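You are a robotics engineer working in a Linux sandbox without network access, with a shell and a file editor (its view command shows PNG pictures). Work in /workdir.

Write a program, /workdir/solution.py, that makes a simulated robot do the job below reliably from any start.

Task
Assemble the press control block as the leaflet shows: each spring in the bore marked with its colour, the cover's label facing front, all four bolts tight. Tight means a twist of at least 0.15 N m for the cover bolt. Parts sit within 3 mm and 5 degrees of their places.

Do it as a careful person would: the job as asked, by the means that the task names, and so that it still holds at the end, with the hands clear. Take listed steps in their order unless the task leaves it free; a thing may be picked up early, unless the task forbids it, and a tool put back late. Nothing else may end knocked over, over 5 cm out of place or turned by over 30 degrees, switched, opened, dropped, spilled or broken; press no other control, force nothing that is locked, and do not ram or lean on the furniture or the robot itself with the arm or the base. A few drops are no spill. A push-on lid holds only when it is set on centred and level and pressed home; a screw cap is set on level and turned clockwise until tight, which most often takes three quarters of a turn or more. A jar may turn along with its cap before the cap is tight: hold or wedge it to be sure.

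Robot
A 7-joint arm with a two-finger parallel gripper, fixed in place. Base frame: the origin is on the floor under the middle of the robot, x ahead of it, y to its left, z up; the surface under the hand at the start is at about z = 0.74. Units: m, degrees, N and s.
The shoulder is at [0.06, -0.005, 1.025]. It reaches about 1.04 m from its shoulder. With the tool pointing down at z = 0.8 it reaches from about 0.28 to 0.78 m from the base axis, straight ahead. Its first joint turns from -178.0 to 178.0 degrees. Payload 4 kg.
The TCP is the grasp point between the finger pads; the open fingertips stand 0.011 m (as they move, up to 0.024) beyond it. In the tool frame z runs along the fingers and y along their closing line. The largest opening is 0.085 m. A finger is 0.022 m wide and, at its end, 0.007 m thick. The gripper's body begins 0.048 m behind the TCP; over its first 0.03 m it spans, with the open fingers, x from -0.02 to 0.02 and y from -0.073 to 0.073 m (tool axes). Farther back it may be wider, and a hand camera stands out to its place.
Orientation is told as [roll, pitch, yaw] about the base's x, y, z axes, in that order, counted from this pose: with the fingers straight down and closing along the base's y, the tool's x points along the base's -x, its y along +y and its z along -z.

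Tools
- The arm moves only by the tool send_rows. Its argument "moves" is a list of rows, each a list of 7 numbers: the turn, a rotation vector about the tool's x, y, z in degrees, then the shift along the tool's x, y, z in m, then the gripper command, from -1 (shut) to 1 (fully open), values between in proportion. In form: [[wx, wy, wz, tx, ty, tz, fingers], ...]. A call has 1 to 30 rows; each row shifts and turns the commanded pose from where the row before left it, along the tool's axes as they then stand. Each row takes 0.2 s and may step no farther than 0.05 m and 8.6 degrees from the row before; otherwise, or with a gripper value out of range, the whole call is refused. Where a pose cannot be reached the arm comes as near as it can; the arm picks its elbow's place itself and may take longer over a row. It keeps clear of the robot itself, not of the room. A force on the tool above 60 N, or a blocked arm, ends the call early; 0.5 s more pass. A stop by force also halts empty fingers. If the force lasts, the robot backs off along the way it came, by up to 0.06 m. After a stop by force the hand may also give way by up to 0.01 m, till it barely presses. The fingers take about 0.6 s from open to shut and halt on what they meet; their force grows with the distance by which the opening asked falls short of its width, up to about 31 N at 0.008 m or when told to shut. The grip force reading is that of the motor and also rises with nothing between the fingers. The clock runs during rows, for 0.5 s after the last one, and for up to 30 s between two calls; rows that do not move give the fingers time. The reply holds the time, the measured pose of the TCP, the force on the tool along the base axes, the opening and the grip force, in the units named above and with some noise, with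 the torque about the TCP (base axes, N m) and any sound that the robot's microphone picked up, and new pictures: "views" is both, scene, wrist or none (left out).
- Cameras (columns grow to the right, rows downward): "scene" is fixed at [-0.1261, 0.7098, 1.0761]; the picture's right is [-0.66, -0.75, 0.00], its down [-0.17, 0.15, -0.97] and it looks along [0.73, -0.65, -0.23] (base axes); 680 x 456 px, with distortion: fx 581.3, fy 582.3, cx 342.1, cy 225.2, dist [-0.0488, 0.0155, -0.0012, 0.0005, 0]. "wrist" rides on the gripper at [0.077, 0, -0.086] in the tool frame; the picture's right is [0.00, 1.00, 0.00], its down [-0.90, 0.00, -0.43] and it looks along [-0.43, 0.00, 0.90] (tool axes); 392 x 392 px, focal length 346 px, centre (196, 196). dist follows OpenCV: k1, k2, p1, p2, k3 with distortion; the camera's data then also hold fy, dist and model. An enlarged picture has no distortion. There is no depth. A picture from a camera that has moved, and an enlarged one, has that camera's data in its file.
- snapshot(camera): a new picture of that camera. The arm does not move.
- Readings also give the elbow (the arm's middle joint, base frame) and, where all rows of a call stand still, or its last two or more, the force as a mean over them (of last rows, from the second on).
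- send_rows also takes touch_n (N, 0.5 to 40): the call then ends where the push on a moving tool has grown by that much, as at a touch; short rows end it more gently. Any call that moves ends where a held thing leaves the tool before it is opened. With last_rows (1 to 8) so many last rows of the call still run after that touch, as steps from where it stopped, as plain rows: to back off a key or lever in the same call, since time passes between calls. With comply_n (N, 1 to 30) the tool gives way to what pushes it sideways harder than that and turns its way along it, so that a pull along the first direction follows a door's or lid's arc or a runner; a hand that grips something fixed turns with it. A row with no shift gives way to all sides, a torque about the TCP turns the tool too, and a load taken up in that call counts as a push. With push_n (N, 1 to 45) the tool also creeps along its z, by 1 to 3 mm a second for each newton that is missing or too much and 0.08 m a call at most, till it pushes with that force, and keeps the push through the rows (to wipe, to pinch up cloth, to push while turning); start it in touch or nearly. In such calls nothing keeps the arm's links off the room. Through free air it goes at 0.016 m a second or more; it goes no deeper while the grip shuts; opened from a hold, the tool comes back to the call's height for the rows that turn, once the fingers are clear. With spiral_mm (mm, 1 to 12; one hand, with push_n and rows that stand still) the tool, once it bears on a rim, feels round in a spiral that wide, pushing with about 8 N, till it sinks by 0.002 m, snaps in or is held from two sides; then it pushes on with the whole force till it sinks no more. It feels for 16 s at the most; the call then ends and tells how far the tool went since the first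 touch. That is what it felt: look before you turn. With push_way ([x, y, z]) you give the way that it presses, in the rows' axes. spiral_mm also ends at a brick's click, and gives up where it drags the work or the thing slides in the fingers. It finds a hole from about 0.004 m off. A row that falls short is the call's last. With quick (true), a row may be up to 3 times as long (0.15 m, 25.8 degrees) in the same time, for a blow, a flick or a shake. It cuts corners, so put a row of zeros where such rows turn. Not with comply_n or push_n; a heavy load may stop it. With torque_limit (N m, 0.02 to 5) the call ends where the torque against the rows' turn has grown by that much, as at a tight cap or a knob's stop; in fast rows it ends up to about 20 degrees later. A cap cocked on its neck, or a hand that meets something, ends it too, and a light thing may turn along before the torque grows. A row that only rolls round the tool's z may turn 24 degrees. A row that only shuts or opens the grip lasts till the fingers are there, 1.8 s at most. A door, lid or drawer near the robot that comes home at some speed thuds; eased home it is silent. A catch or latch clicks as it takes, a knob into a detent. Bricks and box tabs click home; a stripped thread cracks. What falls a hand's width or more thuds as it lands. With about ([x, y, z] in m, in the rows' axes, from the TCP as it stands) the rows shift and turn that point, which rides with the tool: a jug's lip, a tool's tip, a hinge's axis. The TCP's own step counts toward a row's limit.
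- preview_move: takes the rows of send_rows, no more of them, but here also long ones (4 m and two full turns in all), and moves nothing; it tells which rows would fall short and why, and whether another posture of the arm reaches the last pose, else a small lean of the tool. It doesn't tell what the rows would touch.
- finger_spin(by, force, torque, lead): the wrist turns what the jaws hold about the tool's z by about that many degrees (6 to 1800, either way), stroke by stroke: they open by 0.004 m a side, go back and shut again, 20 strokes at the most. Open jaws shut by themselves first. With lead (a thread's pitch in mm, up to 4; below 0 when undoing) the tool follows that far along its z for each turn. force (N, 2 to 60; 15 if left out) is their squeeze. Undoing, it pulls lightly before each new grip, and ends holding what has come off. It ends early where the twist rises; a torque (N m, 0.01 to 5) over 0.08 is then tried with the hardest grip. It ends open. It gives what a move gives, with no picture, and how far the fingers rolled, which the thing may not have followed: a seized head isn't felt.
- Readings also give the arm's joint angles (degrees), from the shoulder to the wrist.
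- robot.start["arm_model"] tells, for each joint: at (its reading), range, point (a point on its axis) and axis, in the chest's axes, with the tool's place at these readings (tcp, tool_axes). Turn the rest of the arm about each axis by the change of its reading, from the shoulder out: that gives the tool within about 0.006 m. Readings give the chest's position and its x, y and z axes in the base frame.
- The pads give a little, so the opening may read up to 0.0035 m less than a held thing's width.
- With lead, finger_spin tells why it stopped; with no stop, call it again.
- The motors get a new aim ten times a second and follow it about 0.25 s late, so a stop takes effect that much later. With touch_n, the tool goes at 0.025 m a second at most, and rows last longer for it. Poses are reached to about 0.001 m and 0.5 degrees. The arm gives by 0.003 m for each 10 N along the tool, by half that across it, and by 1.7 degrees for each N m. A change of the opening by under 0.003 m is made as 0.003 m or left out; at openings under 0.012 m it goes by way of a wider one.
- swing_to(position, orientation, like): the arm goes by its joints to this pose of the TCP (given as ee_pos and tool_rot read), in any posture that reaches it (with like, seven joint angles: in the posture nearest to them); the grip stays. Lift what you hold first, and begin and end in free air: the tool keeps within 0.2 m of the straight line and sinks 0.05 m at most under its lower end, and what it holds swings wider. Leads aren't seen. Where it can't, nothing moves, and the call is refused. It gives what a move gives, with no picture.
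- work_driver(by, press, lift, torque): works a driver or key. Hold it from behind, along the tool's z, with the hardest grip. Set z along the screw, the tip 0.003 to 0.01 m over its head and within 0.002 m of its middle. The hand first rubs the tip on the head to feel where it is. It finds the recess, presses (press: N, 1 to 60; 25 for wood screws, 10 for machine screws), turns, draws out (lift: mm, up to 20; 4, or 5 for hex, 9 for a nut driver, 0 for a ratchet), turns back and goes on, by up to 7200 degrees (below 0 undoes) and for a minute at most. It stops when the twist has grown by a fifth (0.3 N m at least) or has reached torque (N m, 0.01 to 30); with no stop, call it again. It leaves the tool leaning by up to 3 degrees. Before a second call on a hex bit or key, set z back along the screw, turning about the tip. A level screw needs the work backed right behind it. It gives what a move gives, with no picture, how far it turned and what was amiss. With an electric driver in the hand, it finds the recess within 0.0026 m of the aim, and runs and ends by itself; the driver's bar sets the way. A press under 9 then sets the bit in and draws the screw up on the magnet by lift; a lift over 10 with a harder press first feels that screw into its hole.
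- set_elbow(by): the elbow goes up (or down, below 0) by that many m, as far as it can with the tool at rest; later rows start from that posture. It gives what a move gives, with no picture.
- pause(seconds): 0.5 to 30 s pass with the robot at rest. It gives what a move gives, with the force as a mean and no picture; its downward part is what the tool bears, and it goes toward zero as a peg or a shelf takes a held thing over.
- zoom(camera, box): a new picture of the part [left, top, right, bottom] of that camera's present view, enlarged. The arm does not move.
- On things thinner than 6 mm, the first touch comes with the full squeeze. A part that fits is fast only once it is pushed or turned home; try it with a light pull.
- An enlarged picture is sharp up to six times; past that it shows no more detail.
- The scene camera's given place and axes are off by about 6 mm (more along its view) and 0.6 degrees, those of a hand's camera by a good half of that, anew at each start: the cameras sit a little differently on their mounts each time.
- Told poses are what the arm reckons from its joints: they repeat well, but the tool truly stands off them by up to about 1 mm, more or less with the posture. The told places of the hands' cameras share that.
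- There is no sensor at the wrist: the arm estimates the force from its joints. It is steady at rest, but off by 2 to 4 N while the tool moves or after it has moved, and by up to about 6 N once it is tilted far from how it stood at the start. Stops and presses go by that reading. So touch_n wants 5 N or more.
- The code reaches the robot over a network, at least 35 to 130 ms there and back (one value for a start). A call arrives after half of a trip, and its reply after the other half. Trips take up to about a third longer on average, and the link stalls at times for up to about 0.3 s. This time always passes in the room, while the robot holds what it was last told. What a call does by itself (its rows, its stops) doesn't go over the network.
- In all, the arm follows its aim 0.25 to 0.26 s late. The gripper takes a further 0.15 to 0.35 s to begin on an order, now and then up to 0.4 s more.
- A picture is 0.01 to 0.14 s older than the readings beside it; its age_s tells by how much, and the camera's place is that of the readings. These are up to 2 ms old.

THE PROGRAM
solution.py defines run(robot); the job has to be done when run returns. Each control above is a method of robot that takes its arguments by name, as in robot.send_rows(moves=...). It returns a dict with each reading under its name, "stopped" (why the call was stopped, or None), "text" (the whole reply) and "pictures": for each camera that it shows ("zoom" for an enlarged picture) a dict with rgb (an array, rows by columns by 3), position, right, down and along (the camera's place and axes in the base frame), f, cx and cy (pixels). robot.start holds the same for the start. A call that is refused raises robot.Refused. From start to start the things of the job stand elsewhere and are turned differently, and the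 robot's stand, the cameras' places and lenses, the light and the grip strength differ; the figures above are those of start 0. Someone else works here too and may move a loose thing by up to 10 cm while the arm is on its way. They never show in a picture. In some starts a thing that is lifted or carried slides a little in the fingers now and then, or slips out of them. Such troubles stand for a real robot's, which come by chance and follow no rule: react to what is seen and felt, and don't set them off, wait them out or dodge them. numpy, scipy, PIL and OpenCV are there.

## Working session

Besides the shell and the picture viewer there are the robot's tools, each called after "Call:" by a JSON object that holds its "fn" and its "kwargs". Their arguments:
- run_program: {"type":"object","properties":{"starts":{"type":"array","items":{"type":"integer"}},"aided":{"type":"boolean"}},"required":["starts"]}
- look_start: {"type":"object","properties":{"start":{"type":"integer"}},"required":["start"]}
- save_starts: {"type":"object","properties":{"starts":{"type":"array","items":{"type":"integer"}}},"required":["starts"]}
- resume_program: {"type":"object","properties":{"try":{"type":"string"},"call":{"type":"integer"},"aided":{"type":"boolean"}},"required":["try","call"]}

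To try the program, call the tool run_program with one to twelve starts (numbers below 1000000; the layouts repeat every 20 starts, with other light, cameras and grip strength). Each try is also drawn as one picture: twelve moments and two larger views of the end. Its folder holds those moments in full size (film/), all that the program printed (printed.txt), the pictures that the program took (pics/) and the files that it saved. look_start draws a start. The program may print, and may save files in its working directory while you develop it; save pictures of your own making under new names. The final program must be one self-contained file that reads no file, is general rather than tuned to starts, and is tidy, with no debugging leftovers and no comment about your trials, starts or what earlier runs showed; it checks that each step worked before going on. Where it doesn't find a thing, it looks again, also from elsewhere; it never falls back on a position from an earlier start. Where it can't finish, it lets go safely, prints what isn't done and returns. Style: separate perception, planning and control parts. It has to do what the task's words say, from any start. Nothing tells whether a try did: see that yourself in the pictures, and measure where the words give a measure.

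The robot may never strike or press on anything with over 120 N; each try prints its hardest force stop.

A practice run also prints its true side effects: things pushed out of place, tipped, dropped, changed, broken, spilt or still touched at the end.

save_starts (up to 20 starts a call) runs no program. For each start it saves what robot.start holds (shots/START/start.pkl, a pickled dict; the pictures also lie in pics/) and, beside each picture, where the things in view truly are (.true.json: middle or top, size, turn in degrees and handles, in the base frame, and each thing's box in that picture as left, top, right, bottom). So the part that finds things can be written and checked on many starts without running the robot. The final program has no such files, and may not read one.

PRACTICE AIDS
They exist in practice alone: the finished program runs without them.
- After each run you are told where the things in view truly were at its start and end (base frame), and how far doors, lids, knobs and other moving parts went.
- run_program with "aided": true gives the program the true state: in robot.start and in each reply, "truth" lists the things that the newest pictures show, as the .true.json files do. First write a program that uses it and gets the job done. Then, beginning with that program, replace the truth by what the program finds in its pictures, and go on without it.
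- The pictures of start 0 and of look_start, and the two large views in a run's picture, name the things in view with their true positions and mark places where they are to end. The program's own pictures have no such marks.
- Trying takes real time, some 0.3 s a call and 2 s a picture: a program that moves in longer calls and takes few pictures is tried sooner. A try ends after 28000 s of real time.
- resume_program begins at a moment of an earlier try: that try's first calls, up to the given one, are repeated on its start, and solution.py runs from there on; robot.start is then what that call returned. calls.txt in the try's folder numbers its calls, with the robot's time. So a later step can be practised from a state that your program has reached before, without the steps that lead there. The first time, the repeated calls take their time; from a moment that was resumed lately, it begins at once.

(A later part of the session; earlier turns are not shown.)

Call:
{"fn": "run_program", "kwargs": {"starts": [29,4,32], "aided": true}}

```text
start 29: the program ran to its end; ended at 95 s after 72 calls; force stops 0; side effects: none; picture: runs/042_start29/film.png
truly, at the start (base frame, m): valve cage middle [0.511, 0.368, 0.767], turned -15.0 degrees; hollow poppet middle [0.859, 0.316, 0.767], turned 68.0 degrees; green poppet spring middle [0.66, 0.148, 0.759], turned 67.0 degrees; valve cage middle [0.51, 0.0, 0.767], turned -27.0 degrees; hollow poppet middle [0.624, 0.182, 0.767], turned 76.0 degrees; red poppet spring middle [0.655, 0.277, 0.766], turned -90.0 degrees; valve cage middle [0.756, 0.13, 0.767], turned 7.0 degrees; hollow poppet middle [0.391, 0.138, 0.767], turned -83.0 degrees; blue poppet spring middle [0.655, 0.231, 0.766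], turned -90.0 degrees; dowel pin middle [0.766, -0.46, 0.755], turned -121.0 degrees; brass orifice middle [0.764, 0.016, 0.752], turned -36.0 degrees; blue control cover middle [0.467, -0.134, 0.756], turned -123.0 degrees; cover bolt middle [0.675, -0.31, 0.771], turned -90.0 degrees; cover bolt middle [0.675, -0.352, 0.771], turned -90.0 degrees; cover bolt middle [0.675, -0.394, 0.771], turned -90.0 degrees; cover bolt middle [0.675, -0.436, 0.771], turned -90.0 degrees
truly, at the end (base frame, m): valve cage middle [0.511, 0.368, 0.767], turned -15.0 degrees; hollow poppet middle [0.859, 0.316, 0.767], turned 68.0 degrees; green poppet spring middle [0.66, 0.148, 0.759], turned 67.0 degrees; valve cage middle [0.49, 0.02, 0.767], turned 5.0 degrees; hollow poppet middle [0.624, 0.182, 0.767], turned 76.0 degrees; red poppet spring middle [0.655, 0.277, 0.766], turned -90.0 degrees; valve cage middle [0.756, 0.13, 0.767], turned 7.0 degrees; hollow poppet middle [0.391, 0.138, 0.767], turned -83.0 degrees; blue poppet spring middle [0.655, 0.231, 0.766], turned -90.0 degrees; dowel pin middle [0.727, -0.046, 0.755], turned 55.0 degrees; dowel pin middle [0.766, -0.46, 0.755], turned -121.0 degrees; brass orifice middle [0.764, 0.016, 0.752], turned -36.0 degrees; blue control cover middle [0.573, 0.085, 0.808], turned 39.0 degrees; cover bolt middle [0.675, -0.31, 0.771], turned -90.0 degrees; cover bolt middle [0.675, -0.352, 0.771], turned -90.0 degrees; cover bolt middle [0.675, -0.394, 0.771], turned -90.0 degrees
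force 20.9 roll 85.06530695415978
arc 30 tcp [ 0.441 -0.176  0.848] F [-1.4, -0.5, -4.4] [([0.477, -0.12, 0.8], 30)]
arc 60 tcp [ 0.472 -0.125  0.907] F [-1.8, -1.6, -3.1] [([0.495, -0.09, 0.828], 61)]
arc 85 tcp [ 0.509 -0.068  0.926] F [-1.8, -0.1, -7.4] [([0.518, -0.054, 0.836], 82)]
lifted tcp [ 0.509 -0.068  0.967] F [0.3, -1.0, -7.4] [([0.518, -0.055, 0.876], 82)]
later tcp [ 0.509 -0.068  0.967] F [0.3, -1.0, -7.5] [([0.518, -0.055, 0.876], 83)]
touch tcp [ 0.509 -0.069  0.924] F [-1.3, -0.4, -6.0] [([0.517, -0.056, 0.833], 83)]
arc 120 tcp [0.561 0.014 0.92 ] F [-6.4, -1.0, 13.9] [([0.558, 0.01, 0.833], 97)]
arc 150 tcp [0.589 0.061 0.848] F [-8.5, -0.4, 2.6] [([0.563, 0.021, 0.812], 154)]
arc 178 tcp [0.612 0.078 0.816] F [-19.3, -8.5, 54.3] [([0.581, 0.029, 0.812], 180)]
Traceback (most recent call last):
  File "solution.py", line 2578, in run
    try: _run(_Spy(robot))
         ~~~~^^^^^^^^^^^^^
  File "solution.py", line 2603, in _run
    j.let_go(); a.move(a.pose.moved(UP*.15),rest=2); st('end')
                ~~~~~~^^^^^^^^^^^^^^^^^^^^^^^^^^^^^
  File "solution.py", line 1940, in move
    return self.send(self.rows_along(poses, step) + self.still_rows(rest), **options)
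           ~~~~~~~~~^^^^^^^^^^^^^^^^^^^^^^^^^^^^^^^^^^^^^^^^^^^^^^^^^^^^^^^^^^^^^^^^^
  File "solution.py", line 1932, in send
    raise Dropped("it slipped out of the fingers")
<run_path>.Dropped: it slipped out of the fingers

sim 95 real 102 pics 31

start 4: the program ran to its end; ended at 113 s after 79 calls; force stops 0; side effects: none; picture: runs/042_start4/film.png
truly, at the start (base frame, m): valve cage middle [0.577, 0.399, 0.767], turned 100.0 degrees; hollow poppet middle [0.718, 0.224, 0.767], turned 0.0 degrees; green poppet spring middle [0.655, 0.285, 0.766], turned -90.0 degrees; valve cage middle [0.763, 0.166, 0.767], turned -109.0 degrees; hollow poppet middle [0.434, 0.207, 0.767], turned 50.0 degrees; red poppet spring middle [0.655, 0.377, 0.766], turned -90.0 degrees; valve cage middle [0.805, 0.391, 0.767], turned -85.0 degrees; hollow poppet middle [0.746, 0.112, 0.767], turned -20.0 degrees; blue poppet spring middle [0.655, 0.331, 0.766], turned -90.0 degrees; dowel pin middle [0.485, -0.132, 0.755], turned 161.0 degrees; dowel pin middle [0.77, -0.204, 0.755], turned -71.0 degrees; blue control cover middle [0.602, -0.117, 0.756], turned -103.0 degrees; cover bolt middle [0.675, -0.21, 0.771], turned -90.0 degrees; cover bolt middle [0.675, -0.252, 0.771], turned -90.0 degrees; cover bolt middle [0.675, -0.294, 0.771], turned -90.0 degrees; cover bolt middle [0.675, -0.336, 0.771], turned -90.0 degrees
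truly, at the end (base frame, m): valve cage middle [0.577, 0.399, 0.767], turned 100.0 degrees; hollow poppet middle [0.718, 0.224, 0.767], turned 0.0 degrees; green poppet spring middle [0.655, 0.285, 0.766], turned -90.0 degrees; valve cage middle [0.763, 0.166, 0.767], turned -109.0 degrees; hollow poppet middle [0.434, 0.207, 0.767], turned 50.0 degrees; red poppet spring middle [0.655, 0.377, 0.766], turned -90.0 degrees; valve cage middle [0.805, 0.391, 0.767], turned -85.0 degrees; hollow poppet middle [0.746, 0.112, 0.767], turned -20.0 degrees; blue poppet spring middle [0.655, 0.331, 0.766], turned -90.0 degrees; dowel pin middle [0.485, -0.132, 0.755], turned 161.0 degrees; brass orifice middle [0.708, 0.12, 0.752], turned 136.0 degrees; blue control cover middle [0.643, 0.054, 0.812], turned 79.0 degrees; cover bolt middle [0.675, -0.21, 0.771], turned -90.0 degrees; cover bolt middle [0.675, -0.252, 0.771], turned -90.0 degrees; cover bolt middle [0.675, -0.294, 0.771], turned -90.0 degrees; cover bolt middle [0.675, -0.336, 0.771], turned -90.0 degrees
force 40.5 roll 97.05056782071384
arc 30 tcp [ 0.592 -0.167  0.846] F [-2.9, 0.5, -5.2] [([0.607, -0.101, 0.8], 30)]
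arc 60 tcp [ 0.605 -0.109  0.906] F [-1.2, -2.0, -5.5] [([0.614, -0.067, 0.828], 61)]
arc 85 tcp [ 0.619 -0.043  0.926] F [-0.7, -1.4, -6.7] [([0.62, -0.032, 0.834], 88)]
lifted tcp [ 0.619 -0.043  0.965] F [-0.4, -2.3, -6.5] [([0.62, -0.033, 0.874], 88)]
later tcp [ 0.619 -0.043  0.966] F [-0.3, -1.4, -6.6] [([0.62, -0.033, 0.875], 88)]
touch tcp [ 0.619 -0.043  0.924] F [-2.3, -2.0, -4.4] [([0.62, -0.032, 0.833], 88)]
arc 120 tcp [0.64  0.047 0.91 ] F [-0.9, -4.6, -4.3] [([0.63, 0.003, 0.83], 131)]
arc 150 tcp [0.653 0.111 0.858] F [-1.2, -4.8, 0.5] [([0.634, 0.037, 0.82], 169)]
arc 178 tcp [0.664 0.132 0.815] F [-8.3, -8.0, 46.3] [([0.645, 0.052, 0.812], 180)]
end tcp [0.66  0.134 0.931] F [-1.9, -1.1, -0.7] [([0.643, 0.054, 0.812], 180)]
sim 112 real 111 pics 32

start 32: the program ran to its end; ended at 100 s after 74 calls; force stops 0; side effects: none; picture: runs/042_start32/film.png
truly, at the start (base frame, m): valve cage middle [0.739, 0.388, 0.767], turned -3.0 degrees; hollow poppet middle [0.542, 0.254, 0.767], turned -85.0 degrees; green poppet spring middle [0.605, 0.235, 0.766], turned -90.0 degrees; valve cage middle [0.681, 0.079, 0.767], turned 129.0 degrees; hollow poppet middle [0.539, 0.176, 0.767], turned -176.0 degrees; red poppet spring middle [0.605, 0.327, 0.766], turned -90.0 degrees; valve cage middle [0.743, 0.447, 0.767], turned -110.0 degrees; hollow poppet middle [0.495, 0.198, 0.767], turned 152.0 degrees; blue poppet spring middle [0.605, 0.281, 0.766], turned -90.0 degrees; dowel pin middle [0.498, 0.035, 0.755], turned 150.0 degrees; dowel pin middle [0.594, -0.35, 0.755], turned 38.0 degrees; brass orifice middle [0.709, -0.064, 0.752], turned -85.0 degrees; blue control cover middle [0.482, -0.172, 0.756], turned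 -62.0 degrees; cover bolt middle [0.625, -0.26, 0.771], turned -90.0 degrees; cover bolt middle [0.625, -0.302, 0.771], turned -90.0 degrees; cover bolt middle [0.625, -0.344, 0.771], turned -90.0 degrees
truly, at the end (base frame, m): valve cage middle [0.739, 0.388, 0.767], turned -3.0 degrees; hollow poppet middle [0.542, 0.254, 0.767], turned -85.0 degrees; green poppet spring middle [0.605, 0.235, 0.766], turned -90.0 degrees; valve cage middle [0.681, 0.079, 0.767], turned 129.0 degrees; hollow poppet middle [0.539, 0.176, 0.767], turned -176.0 degrees; red poppet spring middle [0.605, 0.327, 0.766], turned -90.0 degrees; valve cage middle [0.743, 0.447, 0.767], turned -110.0 degrees; hollow poppet middle [0.495, 0.198, 0.767], turned 152.0 degrees; blue poppet spring middle [0.605, 0.281, 0.766], turned -90.0 degrees; dowel pin middle [0.498, 0.035, 0.755], turned 150.0 degrees; dowel pin middle [0.594, -0.35, 0.755], turned 38.0 degrees; brass orifice middle [0.709, -0.064, 0.752], turned -85.0 degrees; blue control cover middle [0.575, -0.319, 0.785], turned 113.0 degrees; cover bolt middle [0.625, -0.26, 0.771], turned -90.0 degrees; cover bolt middle [0.625, -0.302, 0.771], turned -90.0 degrees; cover bolt middle [0.625, -0.344, 0.771], turned -90.0 degrees
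force 36.9 roll 45.73379253803094
arc 30 tcp [ 0.458 -0.13   0.846] F [-0.5, 1.2, -4.9] [([0.49, -0.188, 0.799], 29)]
arc 60 tcp [ 0.487 -0.183  0.906] F [-3.2, 1.2, -5.8] [([0.506, -0.219, 0.828], 60)]
arc 85 tcp [ 0.519 -0.242  0.927] F [-0.9, 1.8, -8.0] [([0.53, -0.26, 0.838], 77)]
lifted tcp [ 0.52  -0.242  0.967] F [-0.9, 1.5, -8.9] [([0.529, -0.26, 0.877], 78)]
later tcp [ 0.519 -0.242  0.967] F [-1.1, 1.6, -8.9] [([0.529, -0.26, 0.877], 78)]
touch tcp [ 0.519 -0.242  0.923] F [-1.4, 1.3, -4.0] [([0.529, -0.259, 0.833], 79)]
arc 120 tcp [ 0.572 -0.322  0.923] F [2.7, 7.8, 19.6] [([0.566, -0.31, 0.833], 103)]
arc 150 tcp [ 0.585 -0.382  0.841] F [-0.4, 2.8, -1.7] [([0.556, -0.326, 0.795], 154)]
arc 178 tcp [ 0.611 -0.401  0.804] F [-3.1, 4.2, 29.9] [([0.576, -0.335, 0.795], 165)]
end tcp [ 0.612 -0.403  0.93 ] F [-0.3, 0.7, 1.4] [([0.575, -0.319, 0.785], 161)]
sim 100 real 104 pics 32
```

```bash
cd /workdir; ls; wc -l src/*.py; ls dev; cat dev/h_cfg.py; cat dev/h_inject.py; cat dev/h_loose.py
```

```text
dev
joints.txt
pics
runs
shots
solution.py
src
start0
trace.txt
   349 src/a_model.py
   244 src/b_view.py
    96 src/c_block.py
   316 src/d_survey.py
   117 src/e_close.py
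   201 src/e_stray.py
    87 src/f_reach.py
   447 src/g_plan.py
   166 src/h_arm.py
   488 src/i_job.py
  2511 total
bench_fallen.py
benches.pkl
build.py
check_close.py
check_cover.py
check_exam.py
check_plan.py
check_right.py
check_search.py
check_seat.py
check_survey.py
data.py
dbg1.py
dbg2.py
dbg3.py
dbg4.py
ed.py
embed.py
exam.py
fuse.py
geo1.py
h_cfg.py
h_collect.py
h_debug.py
h_drop.py
h_gauge.py
h_inject.py
h_key.py
h_key2.py
h_key3.py
h_lay.py
h_loose.py
h_pivot.py
h_spiral.py
h_state.py
h_stats.py
h_twist.py
lint.py
main.py
main_old.py
mk_benches.py
prof.py
r0.txt
r1.txt
r2.txt
rect.npy
resurvey.py
rings.py
runlib.py
sheet.py
sheet0.png
sheet1.png
sheet2.png
sheet3.png
sheetw.png
src_key
src_v1
src_v2
src_v3
survey_x.py
t.png
t2.png
t_rings.png
tiles.py
xlib.py
INJECT_COVER,INJECT_PART,INJECT_FROM=0,.4,.7
import random as _rnd
_R=_rnd.Random(); _I={'arm':False,'done':set()}
_P={'cover':INJECT_COVER,'part':INJECT_PART}
_send=Arm.send
def _send2(self,rows,**o):
    if _I['arm'] and len(rows)>3 and _S['job'].held:
        _I['arm']=False
        k=_R.randint(max(2,int(len(rows)*INJECT_FROM)),len(rows)); rows=rows[:k+1]
        self.fingers=self.finger_command(self.opening+.012)
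        rows=[r if i<k-1 else r[:6]+[self.fingers] for i,r in enumerate(rows)]+self.still_rows(2)
        try: _send(self,rows,**o)
        except Dropped: pass
        _out('INJECT',np.round(self.place,3),'beside %.0f'%(1000*_S['job'].bench.block.solid.beside(self.place)))
        raise Dropped('let go on purpose')
    return _send(self,rows,**o)
Arm.send=_send2
def _wrap(name,key):
    f=getattr(Job,name)
    def g(self,*a):
        _S['job']=self; _I['arm']=False
        if not _I['done']: _R.seed(str(self.arm.robot.start['pictures']['scene']['position'])); _I['done'].add(0)
        r=f(self,*a)
        if (name,a) not in _I['done']:
            _I['done'].add((name,a)); _I['arm']=_R.random()<_P[key]
        return r
    setattr(Job,name,g)
_wrap('fetch','part'); _wrap('fetch_cover','cover')
_steps=Job.steps
Job.steps=lambda self:_steps(self)[:-4]
ATTEMPTS=4
```

```bash
cd /workdir; cat src/i_job.py
```

```text
# ======================================================================================
# The job
# ======================================================================================

TOUCH = 7.0
CREEP_STEP = 1.5 * MM
STROKE, MOST_STROKES = 240.0, 9
FIRM_TORQUE, CORNER_RISE = 0.35, 0.5 * MM
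NUDGES = np.array([(x, y, 0) for x, y in ((0, 0), (-1.3, 0), (1.3, 0), (0, 1.3), (0, -1.3), (0, 0),
                                          (-2.6, 0), (2.6, 0))]) * MM
MOST_PROUD = 3.5 * MM
ATTEMPTS = 7


class Job:
    """Leads the arm through the leaflet's steps, and checks each of them."""

    def __init__(self, robot):
        self.arm = Arm(robot)
        self.bench = None
        self.held = None
        self.stale = False

    # ---- Moving about ----

    def spheres(self):
        hand = hand_spheres(round(self.arm.opening, 3))
        return np.vstack([hand, self.held.held_spheres]) if self.held else hand

    def travel(self, goal):
        if self.arm.twisted and not self.held:
            self.rise()
        *way, _ = plan_route(self.bench, self.arm.pose, goal, self.spheres())
        if way:
            self.arm.move(*way)
            self.arm.raise_elbow()
        self.arm.move(goal, rest=1)
        self.arm.settle(goal, tolerance=4 * MM)

    def view_from(self, pose):
        self.travel(pose)
        return self.arm.look()

    def rise(self):
        """Go up, over the leaflet's height."""
        self.arm.move(*climb(self.arm.pose, NOMINAL_TABLE + 0.2, 0.62))
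        self.arm.move(*climb(self.arm.pose, NOMINAL_TABLE + 0.36, 0.55))
        self.arm.untwist()
        self.arm.raise_elbow()

    # ---- Handling ----

    def lower(self, pose, touch=TOUCH, creep=0.0):
        """From straight over the pose, feel down to it; tells how far over it the tool stopped.

        It creeps for the first stretch, so that a touch there doesn't shift the load in the fingers.
        """
        start = self.arm.place[2]
        self.arm.settle(pose.at_height(start))
        heights = np.arange(start - CREEP_STEP, max(start - creep, pose.place[2]), -CREEP_STEP)
        if self.arm.move(*map(pose.at_height, heights), pose, touch_n=touch):
            return self.arm.place[2] - pose.place[2]
        return 0.0

    def take(self, grasp):
        """Come down on the thing with the fingers on either side of it, and grip it."""
        short = self.lower(grasp.pose)
        if short > 2.5 * MM:
            self.bench.blocked.append(grasp.pose)
            raise Trouble("the fingers met something on their way down")
        self.arm.settle(grasp.pose.moved(UP * (short + MM) * (short != 0)), tolerance=0.5 * MM)
        if not self.arm.grasp(grasp.width, grasp.play):
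            self.arm.open_to(grasp.width + 2 * grasp.gap)
            raise Trouble("the fingers did not close on it")
        self.held = grasp
        trace("took", width=self.arm.opening * 1000, short=short / MM)

    def let_go(self):
        held, self.held = self.held, None
        self.arm.open_to(held.width + 2 * RELEASE_GAP)

    def set_down(self, pose):
        """Put what the hand holds down at the pose, and lift the hand clear of it."""
        self.travel(pose.moved(UP * 0.03))
        short = self.lower(pose)
        trace("set down", short=short / MM)
        self.let_go()
        self.arm.move(self.arm.pose.moved(UP * 0.04))

    # ---- Finding things ----

    def search_block(self):
        self.rise()
        for pose in search_poses():
            self.arm.move(*sweep(self.arm.pose, pose), rest=1)
            view = self.arm.look()
            colour = table_colour(view)
            if colour is not None:
                self.arm.optics.table_rgb = view.table_rgb = colour
                if block := find_block(view, NOMINAL_TABLE + BLOCK_SIZE[2]):
                    return block
        raise Trouble("the block is not to be seen")

    def find_block_again(self):
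        """Look round the block's last place, and take on the place where it is now."""
        bench, block = self.bench, self.bench.block
        spots = [(0, 0), (-0.1, 0.1), (-0.1, -0.1), (0, 0.18), (0, -0.18), (0.1, 0)]
        poses = [overview(block.point(x + MARK_X, y), 0.36) for x, y in spots]
        for pose in with_room(bench, poses, self.spheres()):
            view = self.view_from(pose)
            found = block_under_cover(view, block) if bench.covered else find_block(view, block.origin[2])
            if found and found.bore_y == block.bore_y:
                trace("block", moved=(found.origin - block.origin) / MM, yaw=found.yaw - block.yaw)
                bench.block = replace(found, yaw=block.yaw + wrap(found.yaw - block.yaw))
                return True
        return False

    def sight_block(self, view):
        """Correct the block's place by its marks in the view; tells whether they were there."""
        block = self.bench.block
        marks = sight_marks(view, block, reach=3.5 * MM)
        if marks:
            shift = np.mean([place - block.mark(colour) for colour, place in marks.items()], axis=0)
            trace("marks", n=len(marks), shift=shift / MM)
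            block.origin = block.origin + shift
        return bool(marks)

    def survey_views(self):
        views = []
        for pose in survey_poses(self.bench.block):
            self.arm.move(*sweep(self.arm.pose, pose), rest=1)
            views.append(self.arm.look())
        self.arm.untwist()
        return views

    def explore(self):
        """Find the block, learn the camera's mount from it and take stock of the table."""
        self.bench = Bench(self.search_block())
        views = self.survey_views()
        self.bench.leaflet = find_leaflet(Chart(views, self.bench.block))
        poses = with_room(self.bench, calibration_poses(self.bench.block), self.spheres())
        result = calibrate([self.view_from(pose) for pose in poses], self.bench.block)
        if len(poses) < 4 or not result:
            raise Trouble("the sightings of the block disagree")
        self.arm.optics.mount, self.bench.block = result
        for view in views:
            view.set_mount(self.arm.optics.mount)
        self.bench = survey_bench(Chart(views, self.bench.block), self.bench)
        self.stale = False
        trace("stock", [(p.kind.name, np.round(p.top[:2], 3).tolist()) for p in self.bench.parts])

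    def survey_again(self):
        """Take stock anew. Parts that are no longer where they were are searched for."""
        self.rise()
        self.arm.open_to(FULL_OPENING)
        self.find_block_again()
        self.rise()
        chart, before = Chart(self.survey_views(), self.bench.block), self.bench.parts
        self.bench = bench = survey_bench(chart, self.bench)
        seen = bench.parts
        bench.parts = [part for part in before if part.tilt == 0 and among(part, seen)]
        trace("stock", len(bench.parts), [(p.kind.name, np.round(p.top[:2], 3).tolist()) for p in seen if not among(p, bench.parts)])
        for kind in bench.missing():
            leads = [part.top for part in seen + before if part.kind is kind and not among(part, bench.parts)]
            for lead in leads + find_leads(chart, bench, kind):
                if kind in bench.missing():
                    self.retrieve(kind, lead)
        for seat in bolt_seats() if bench.covered else assembly_seats(bench.block):
            if (seat.kind in bench.missing() and seat not in bench.filled
                    and self.is_seated(seat.kind, seat.top(bench.block))):
                bench.filled.append(seat)
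        self.stale = False

    def examine(self, kind, near, again=True):
        """Look at the place from several sides; gives the part of this kind that is there, if any."""
        views = []
        self.arm.fingers = self.arm.finger_command(FULL_OPENING)
        for pose in close_views(self.bench, near):
            self.travel(pose)
            views.append(self.arm.look_closely(near, 0.03 + kind.length / 2))
        part = identify(views, self.bench, kind, near) if len(views) > 1 else None
        trace("EXAM", kind.name, views=len(views), near=near * 1000, **(dict(mid=part.middle * 1000, tilt=part.tilt, az=bearing(part.axis)) if part else {}))
        if not part or among(part, self.bench.parts):
            return None
        off_centre = part.tilt > 0 and flat_distance(part.middle, near) > 0.025
        return self.examine(kind, part.middle, again=False) if off_centre and again else part

    def retrieve(self, kind, near):
        """If a stray part is near that place, stand it where it can be taken, and list it."""
        for _ in range(4):
            part = self.examine(kind, near)
            if not part:
                return
            ready = part.tilt == 0 and any(grasps_of(self.bench, part))
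            plan = None if ready else plan_righting(self.bench, part)
            if not plan:
                return self.bench.parts.append(part)
            grasp, release = plan
            trace("righting", lean=grasp.pose.lean, roll=roll_of(grasp.pose), width=grasp.width / MM, down=release.lean, to=release.place * 1000)
            self.arm.fingers = self.arm.finger_command(grasp.width + 2 * grasp.gap)
            self.travel(grasp.pose.moved(UP * (part.solid.frame.origin[2] - part.lowest + 0.012)))
            self.take(grasp)
            self.set_down(release)
            near = carried(part, grasp.pose, release).middle

    # ---- The round parts ----

    def find_part(self, part, pose):
        """Pin the part down from the pose, or else from straight above."""
        self.travel(pose)
        top = locate_part(self.arm.look_closely(part.top, part.kind.radius + 0.012), part, 9 * MM)
        if top is None:
            for above in with_room(self.bench, [overview(part.top, 0.24)], self.spheres()):
                self.travel(above)
                top = locate_part(self.arm.look_closely(part.top, 0.035), part, 0.014)
        if top is None:
            self.bench.parts.remove(part)
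            raise Trouble(f"the {part.kind.name} is not where it was")
        part.top = top

    def fetch(self, seat):
        kind, bench = seat.kind, self.bench
        width = 2 * kind.radius
        standing = [part for part in bench.parts if part.kind is kind and part.tilt == 0]
        in_the_way = [part for part in standing if bench.block.solid.beside(part.top) < 0]
        plan = plan_transfer(bench, seat, in_the_way) or plan_transfer(bench, seat, standing)
        if not plan:
            raise Trouble(f"no {kind.name} is seen where the fingers have room")
        part, heading, grip = plan
        self.arm.fingers = self.arm.finger_command(width + 2 * FINGER_GAP)
        self.find_part(part, look_pose(bench, part, heading, grip))
        _, heading, grip = plan_transfer(bench, seat, [part]) or plan
        trace("plan", seat.name, lean=grip.lean, roll=heading - natural_heading(part.top), top=part.top * 1000)
        self.travel(look_pose(bench, part, heading, grip))
        bench.parts.remove(part)
        self.take(Grasp(grip.pose(part.top, heading), width, part.spheres, grip=grip))

    def aim(self, seat):
        """Bring the held part over its hole; gives the heading, and where its top is when it is let go."""
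        kind, held = seat.kind, self.held
        for _ in range(3):
            block = self.bench.block
            placing = plan_placing(self.bench, seat, held.grip)
            if not placing:
                raise Trouble("the fingers have no room at its seat")
            heading, drop, _ = placing
            self.travel(held.grip.pose(seat.hover(block), heading))
            mouth = block.point(*seat.hole, kind.mouth)
            if kind is BOLT:
                seen = locate_hole(self.arm.look_closely(mouth, 0.012), mouth, COVER_HOLE_RADIUS)
                if seen is not None:
                    block.origin = block.origin + seen - mouth
                    return heading, seat.top(block) + UP * drop
            else:
                mark = min(map(block.mark, COLOURS), key=lambda mark: flat_distance(mark, mouth)
                           + (not in_sight(self.arm.pose, held.width, mark, MARK_RADIUS)))
                view = self.arm.look_closely([mouth, mark], 0.012)
                trace("HAND", kind.name, top=held.grip.top(self.arm.pose) * 1000, heading=heading)
                if self.sight_block(view) or self.sight_block(self.arm.look()):
                    return heading, seat.top(block) + UP * drop + play_of_seat(view, seat, block)
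            if not self.find_block_again():
                break
        raise Trouble("its hole is not to be seen")

    def insert(self, seat):
        """Feel the held part into its hole and let it go there."""
        kind, grip = seat.kind, self.held.grip
        for nudge in NUDGES:
            heading, top = self.aim(seat)
            top = top + turn_z(heading) @ nudge
            entering = self.bench.block.origin[2] + kind.mouth + kind.length
            self.arm.move(grip.pose(np.r_[top[:2], entering + 0.011], heading), rest=1)
            short = self.lower(grip.pose(top, heading), creep=0.011 + LEAST_ENTRY)
            entry = entering - grip.top(self.arm.pose)[2]
            trace("insert", short=short / MM, entry=entry / MM, force=self.arm.reply["ft_force"])
            if entry > LEAST_ENTRY - 1.5 * MM:
                return self.let_go()
            self.arm.move(self.arm.pose.moved(UP * 0.015))
        raise Trouble("it does not go into its hole")

    def is_seated(self, kind, top):
        """Look from aslant whether a part of this kind has its top at that place."""
        self.travel(top_grip(FULL_OPENING / 2, -0.05, 0).pose(top, self.arm.pose.heading))
        height = proudness(self.arm.look_closely(top, kind.radius + 0.014), kind, top)
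        trace("SEAT", kind.name, top=top * 1000)
        return height is not None and height < MOST_PROUD

    def press_home(self, kind, top):
        """Press on a part in its hole with the shut fingertips; tells whether it is felt at its height."""
        pose = top_grip(0, 0, 0).pose(top, self.arm.pose.heading)
        self.travel(pose.moved(UP * (kind.mouth + kind.length - kind.seated + 0.01)))
        self.arm.open_to(0)
        short = self.lower(pose.moved(-UP * 2 * MOST_PROUD), touch=1.5 * TOUCH)
        trace("pressed", short=short / MM)
        self.arm.move(self.arm.pose.moved(UP * 0.02))
        self.arm.open_to(FULL_OPENING / 2)
        return abs(short - 2 * MOST_PROUD) < 2.5 * MM

    def fit_part(self, seat):
        if seat in self.bench.filled:
            return
        self.fetch(seat)
        self.insert(seat)
        place = seat.kind, seat.top(self.bench.block)
        if not (self.is_seated(*place) or self.press_home(*place) or self.is_seated(*place)):
            raise Trouble("it does not sit in its place")
        self.bench.filled.append(seat)

    # ---- The cover ----

    def lay_cover_flat(self):
        """Take the cover from where it lies askew, and lay it on the table."""
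        plan = plan_laying_flat(self.bench)
        if not plan:
            raise Trouble("the cover lies where the fingers have no room")
        grasp, release = plan
        trace("laying", lean=grasp.pose.lean, roll=roll_of(grasp.pose), to=release.place * 1000)
        self.arm.fingers = self.arm.finger_command(grasp.width + 2 * grasp.gap)
        self.travel(grasp.pose.moved(UP * 0.045))
        self.bench.cover = None
        self.take(grasp)
        self.set_down(release)
        self.bench.cover = Frame(grasp.grip.top(release), release.heading - 90)

    def read_label(self):
        """Turn the cover's frame so that the label is seen on its front."""
        cover, seen = self.bench.cover, []
        self.arm.fingers = self.arm.finger_command(FULL_OPENING)
        for pose in side_views(self.bench, cover):
            direction = bearing(pose.axes @ CAMERA_ALONG)
            if any(abs(wrap(direction - other)) < 50 for other in seen):
                continue
            seen.append(direction)
            view = self.view_from(pose)
            cover = locate_cover(view, cover, 8 * MM)
            if not cover:
                raise Trouble("the cover is not where it was")
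            evidence = label_evidence([view], cover)
            trace("label", evidence=evidence)
            if abs(evidence) > 0.15:
                self.bench.cover = replace(cover, yaw=wrap(cover.yaw + 180 * (evidence < 0)))
                return
        raise Trouble("the cover's label is not to be seen")

    def fetch_cover(self):
        """Take the cover; gives the tool's heading from the cover's yaw."""
        if not self.bench.cover:
            raise Trouble("the cover is not to be seen")
        if isinstance(self.bench.cover, Slant):
            self.lay_cover_flat()
        self.read_label()
        plan = plan_cover(self.bench)
        if not plan:
            raise Trouble("the fingers have no room at the cover")
        grip, turn, gap = plan
        cover = self.bench.cover
        self.arm.fingers = self.arm.finger_command(COVER_SIZE[0] + 2 * gap)
        view = self.view_from(unwound(grip.pose(cover.origin + UP * 0.06, cover.yaw + turn)))
        cover = locate_cover(view, cover, 6 * MM)
        if not cover:
            raise Trouble("the cover is not where it was")
        cover.origin[2] = self.bench.block.table + COVER_SIZE[2]
        pose = unwound(grip.pose(cover.origin, cover.yaw + turn))
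        self.arm.move(pose.moved(UP * 0.035))
        self.bench.cover = None
        self.take(Grasp(pose, COVER_SIZE[0], cover_spheres(cover), gap, grip))
        return turn

    def fit_cover(self):
        turn = self.fetch_cover()
        bench, planned = self.bench, self.held.grip
        beside = unwound(planned.pose(bench.cover_seat.point(0.032, 0, 0.036), bench.block.yaw + turn))
        view = self.view_from(beside)
        trace("HAND", "cover", top=planned.top(self.arm.pose) * 1000, heading=beside.heading)
        grip = measure_grip(view, self.arm.pose, planned, cover_outline().placed(np.zeros(3), turn_z(90)))
        if not grip or abs(grip.lean - planned.lean) > 6:
            raise Trouble("it has shifted in the fingers")
        if not self.sight_block(view):
            raise Trouble("the block is not where it was")
        for nudge in NUDGES:
            pose = grip.pose(bench.cover_seat.origin + turn_z(beside.heading) @ nudge - UP * MM, beside.heading)
            self.arm.move(pose.moved(UP * 0.036), rest=1)
            short = self.lower(pose, touch=1.5 * TOUCH)
            trace("cover on", short=short / MM, force=self.arm.reply["ft_force"])
            if short < 4 * MM:
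                break
            self.arm.move(pose.moved(UP * 0.036))
        else:
            raise Trouble("it does not go on")
        self.let_go()
        self.arm.move(self.arm.pose.moved(UP * 0.06), rest=1)
        cover = locate_cover(self.arm.look(), bench.cover_seat, 4 * MM)
        if not cover or np.linalg.norm(cover.origin - bench.cover_seat.origin) > 2.8 * MM:
            raise Trouble("it does not sit in its place")
        bench.covered = True

    # ---- The bolts ----

    def twist(self, pose, by):
        """Take the bolt's head at the pose and turn it clockwise; tells whether it then stands firm.

        The shut fingers ride over the corners of a head that stands, and are forced apart by them.
        That takes over 0.2 N m, and their opening shows it better than the arm's torque reading.
        """
        self.arm.roll(self.arm.pose.heading - pose.heading)
        self.arm.settle(pose, tolerance=0.5 * MM)
        if not self.arm.grasp(2 * BOLT.radius, play=MM):
            raise Trouble("the fingers did not close on its head")
        resisted = self.arm.roll(by, torque_limit=FIRM_TORQUE)
        turned = pose.heading - self.arm.pose.heading
        openings = []
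        for _ in range(3):
            self.arm.roll(20)
            openings.append(self.arm.opening)
        trace("stroke", resisted, turned=turned, w=np.array(openings) / MM, grip=self.arm.reply["gripper_force"], f=self.arm.reply["ft_force"], q=self.arm.reply["joint angles"][6])
        self.arm.open_to(2 * (BOLT.radius + FINGER_GAP))
        return np.ptp(openings) > CORNER_RISE

    def tighten(self, seat):
        """Run the bolt down in long strokes, until it stands firm twice in a row."""
        width, bolt = 2 * BOLT.radius, Part(BOLT, seat.top(self.bench.block))
        self.arm.fingers = self.arm.finger_command(width + 2 * FINGER_GAP)
        self.travel(overview(bolt.top, 0.19))
        top = locate_part(self.arm.look_closely(bolt.top, 0.02), bolt, 4 * MM)
        if top is None:
            raise Trouble("the bolt is not where it was")
        head = top - UP * BOLT_THREAD
        pose = top_grip(width, BOLT.grip_depth - 2 * MM, 0).pose(head, natural_heading(head))
        self.travel(pose.moved(UP * 0.02))
        if self.lower(pose) > MM:
            raise Trouble("the fingers met something on their way down")
        wound, nearly = (replace(pose, heading=pose.heading + by) for by in (STROKE / 2 + 30, 60))
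        if not any(self.twist(wound, STROKE) and self.twist(nearly, 20) for _ in range(MOST_STROKES)):
            raise Trouble("it does not come tight")
        self.arm.move(self.arm.pose.moved(UP * 0.02))
        if not self.is_seated(BOLT, head):
            raise Trouble("its head is not down on the cover")

    # ---- The whole ----

    def attempt(self, name, step, *arguments):
        """Do the step; after a trouble, put the load back, look at the bench anew and try again."""
        for _ in range(ATTEMPTS):
            try:
                if self.held:
                    self.set_down(self.held.pose)
                if self.stale and step != self.explore:
                    self.survey_again()
                step(*arguments)
                return True
            except Trouble as trouble:
                print(f"{name}: {trouble}")
                self.stale = True
                if isinstance(trouble, Dropped):
                    self.held = None
        return False

    def withdraw(self):
        """Let go of what is still held, as low as can be, and take the hand clear."""
        with suppress(Trouble):
            if self.held:
                self.set_down(self.held.pose)
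        with suppress(Trouble):
            if self.held:
                self.arm.move(self.arm.pose.at_height(self.bench.block.table), touch_n=TOUCH)
                self.let_go()
        with suppress(Trouble):
            self.rise()

    def steps(self):
        return ([(seat.name, self.fit_part, seat) for seat in assembly_seats(self.bench.block)]
                + [("cover", self.fit_cover)]
                + [(seat.name, self.fit_part, seat) for seat in bolt_seats()]
                + [(f"tightening {seat.name}", self.tighten, seat) for seat in bolt_seats()])

    def run(self):
        if not self.attempt("survey", self.explore):
            self.withdraw()
            return print("Not done: the block was not found, so nothing is assembled.")
        steps = self.steps()
        while steps and self.attempt(*steps[0]):
            steps.pop(0)
        self.withdraw()
        print("Not done: " + ", ".join(step[0] for step in steps) if steps else "The block is assembled.")


def run(robot):
    Job(robot).run()
```

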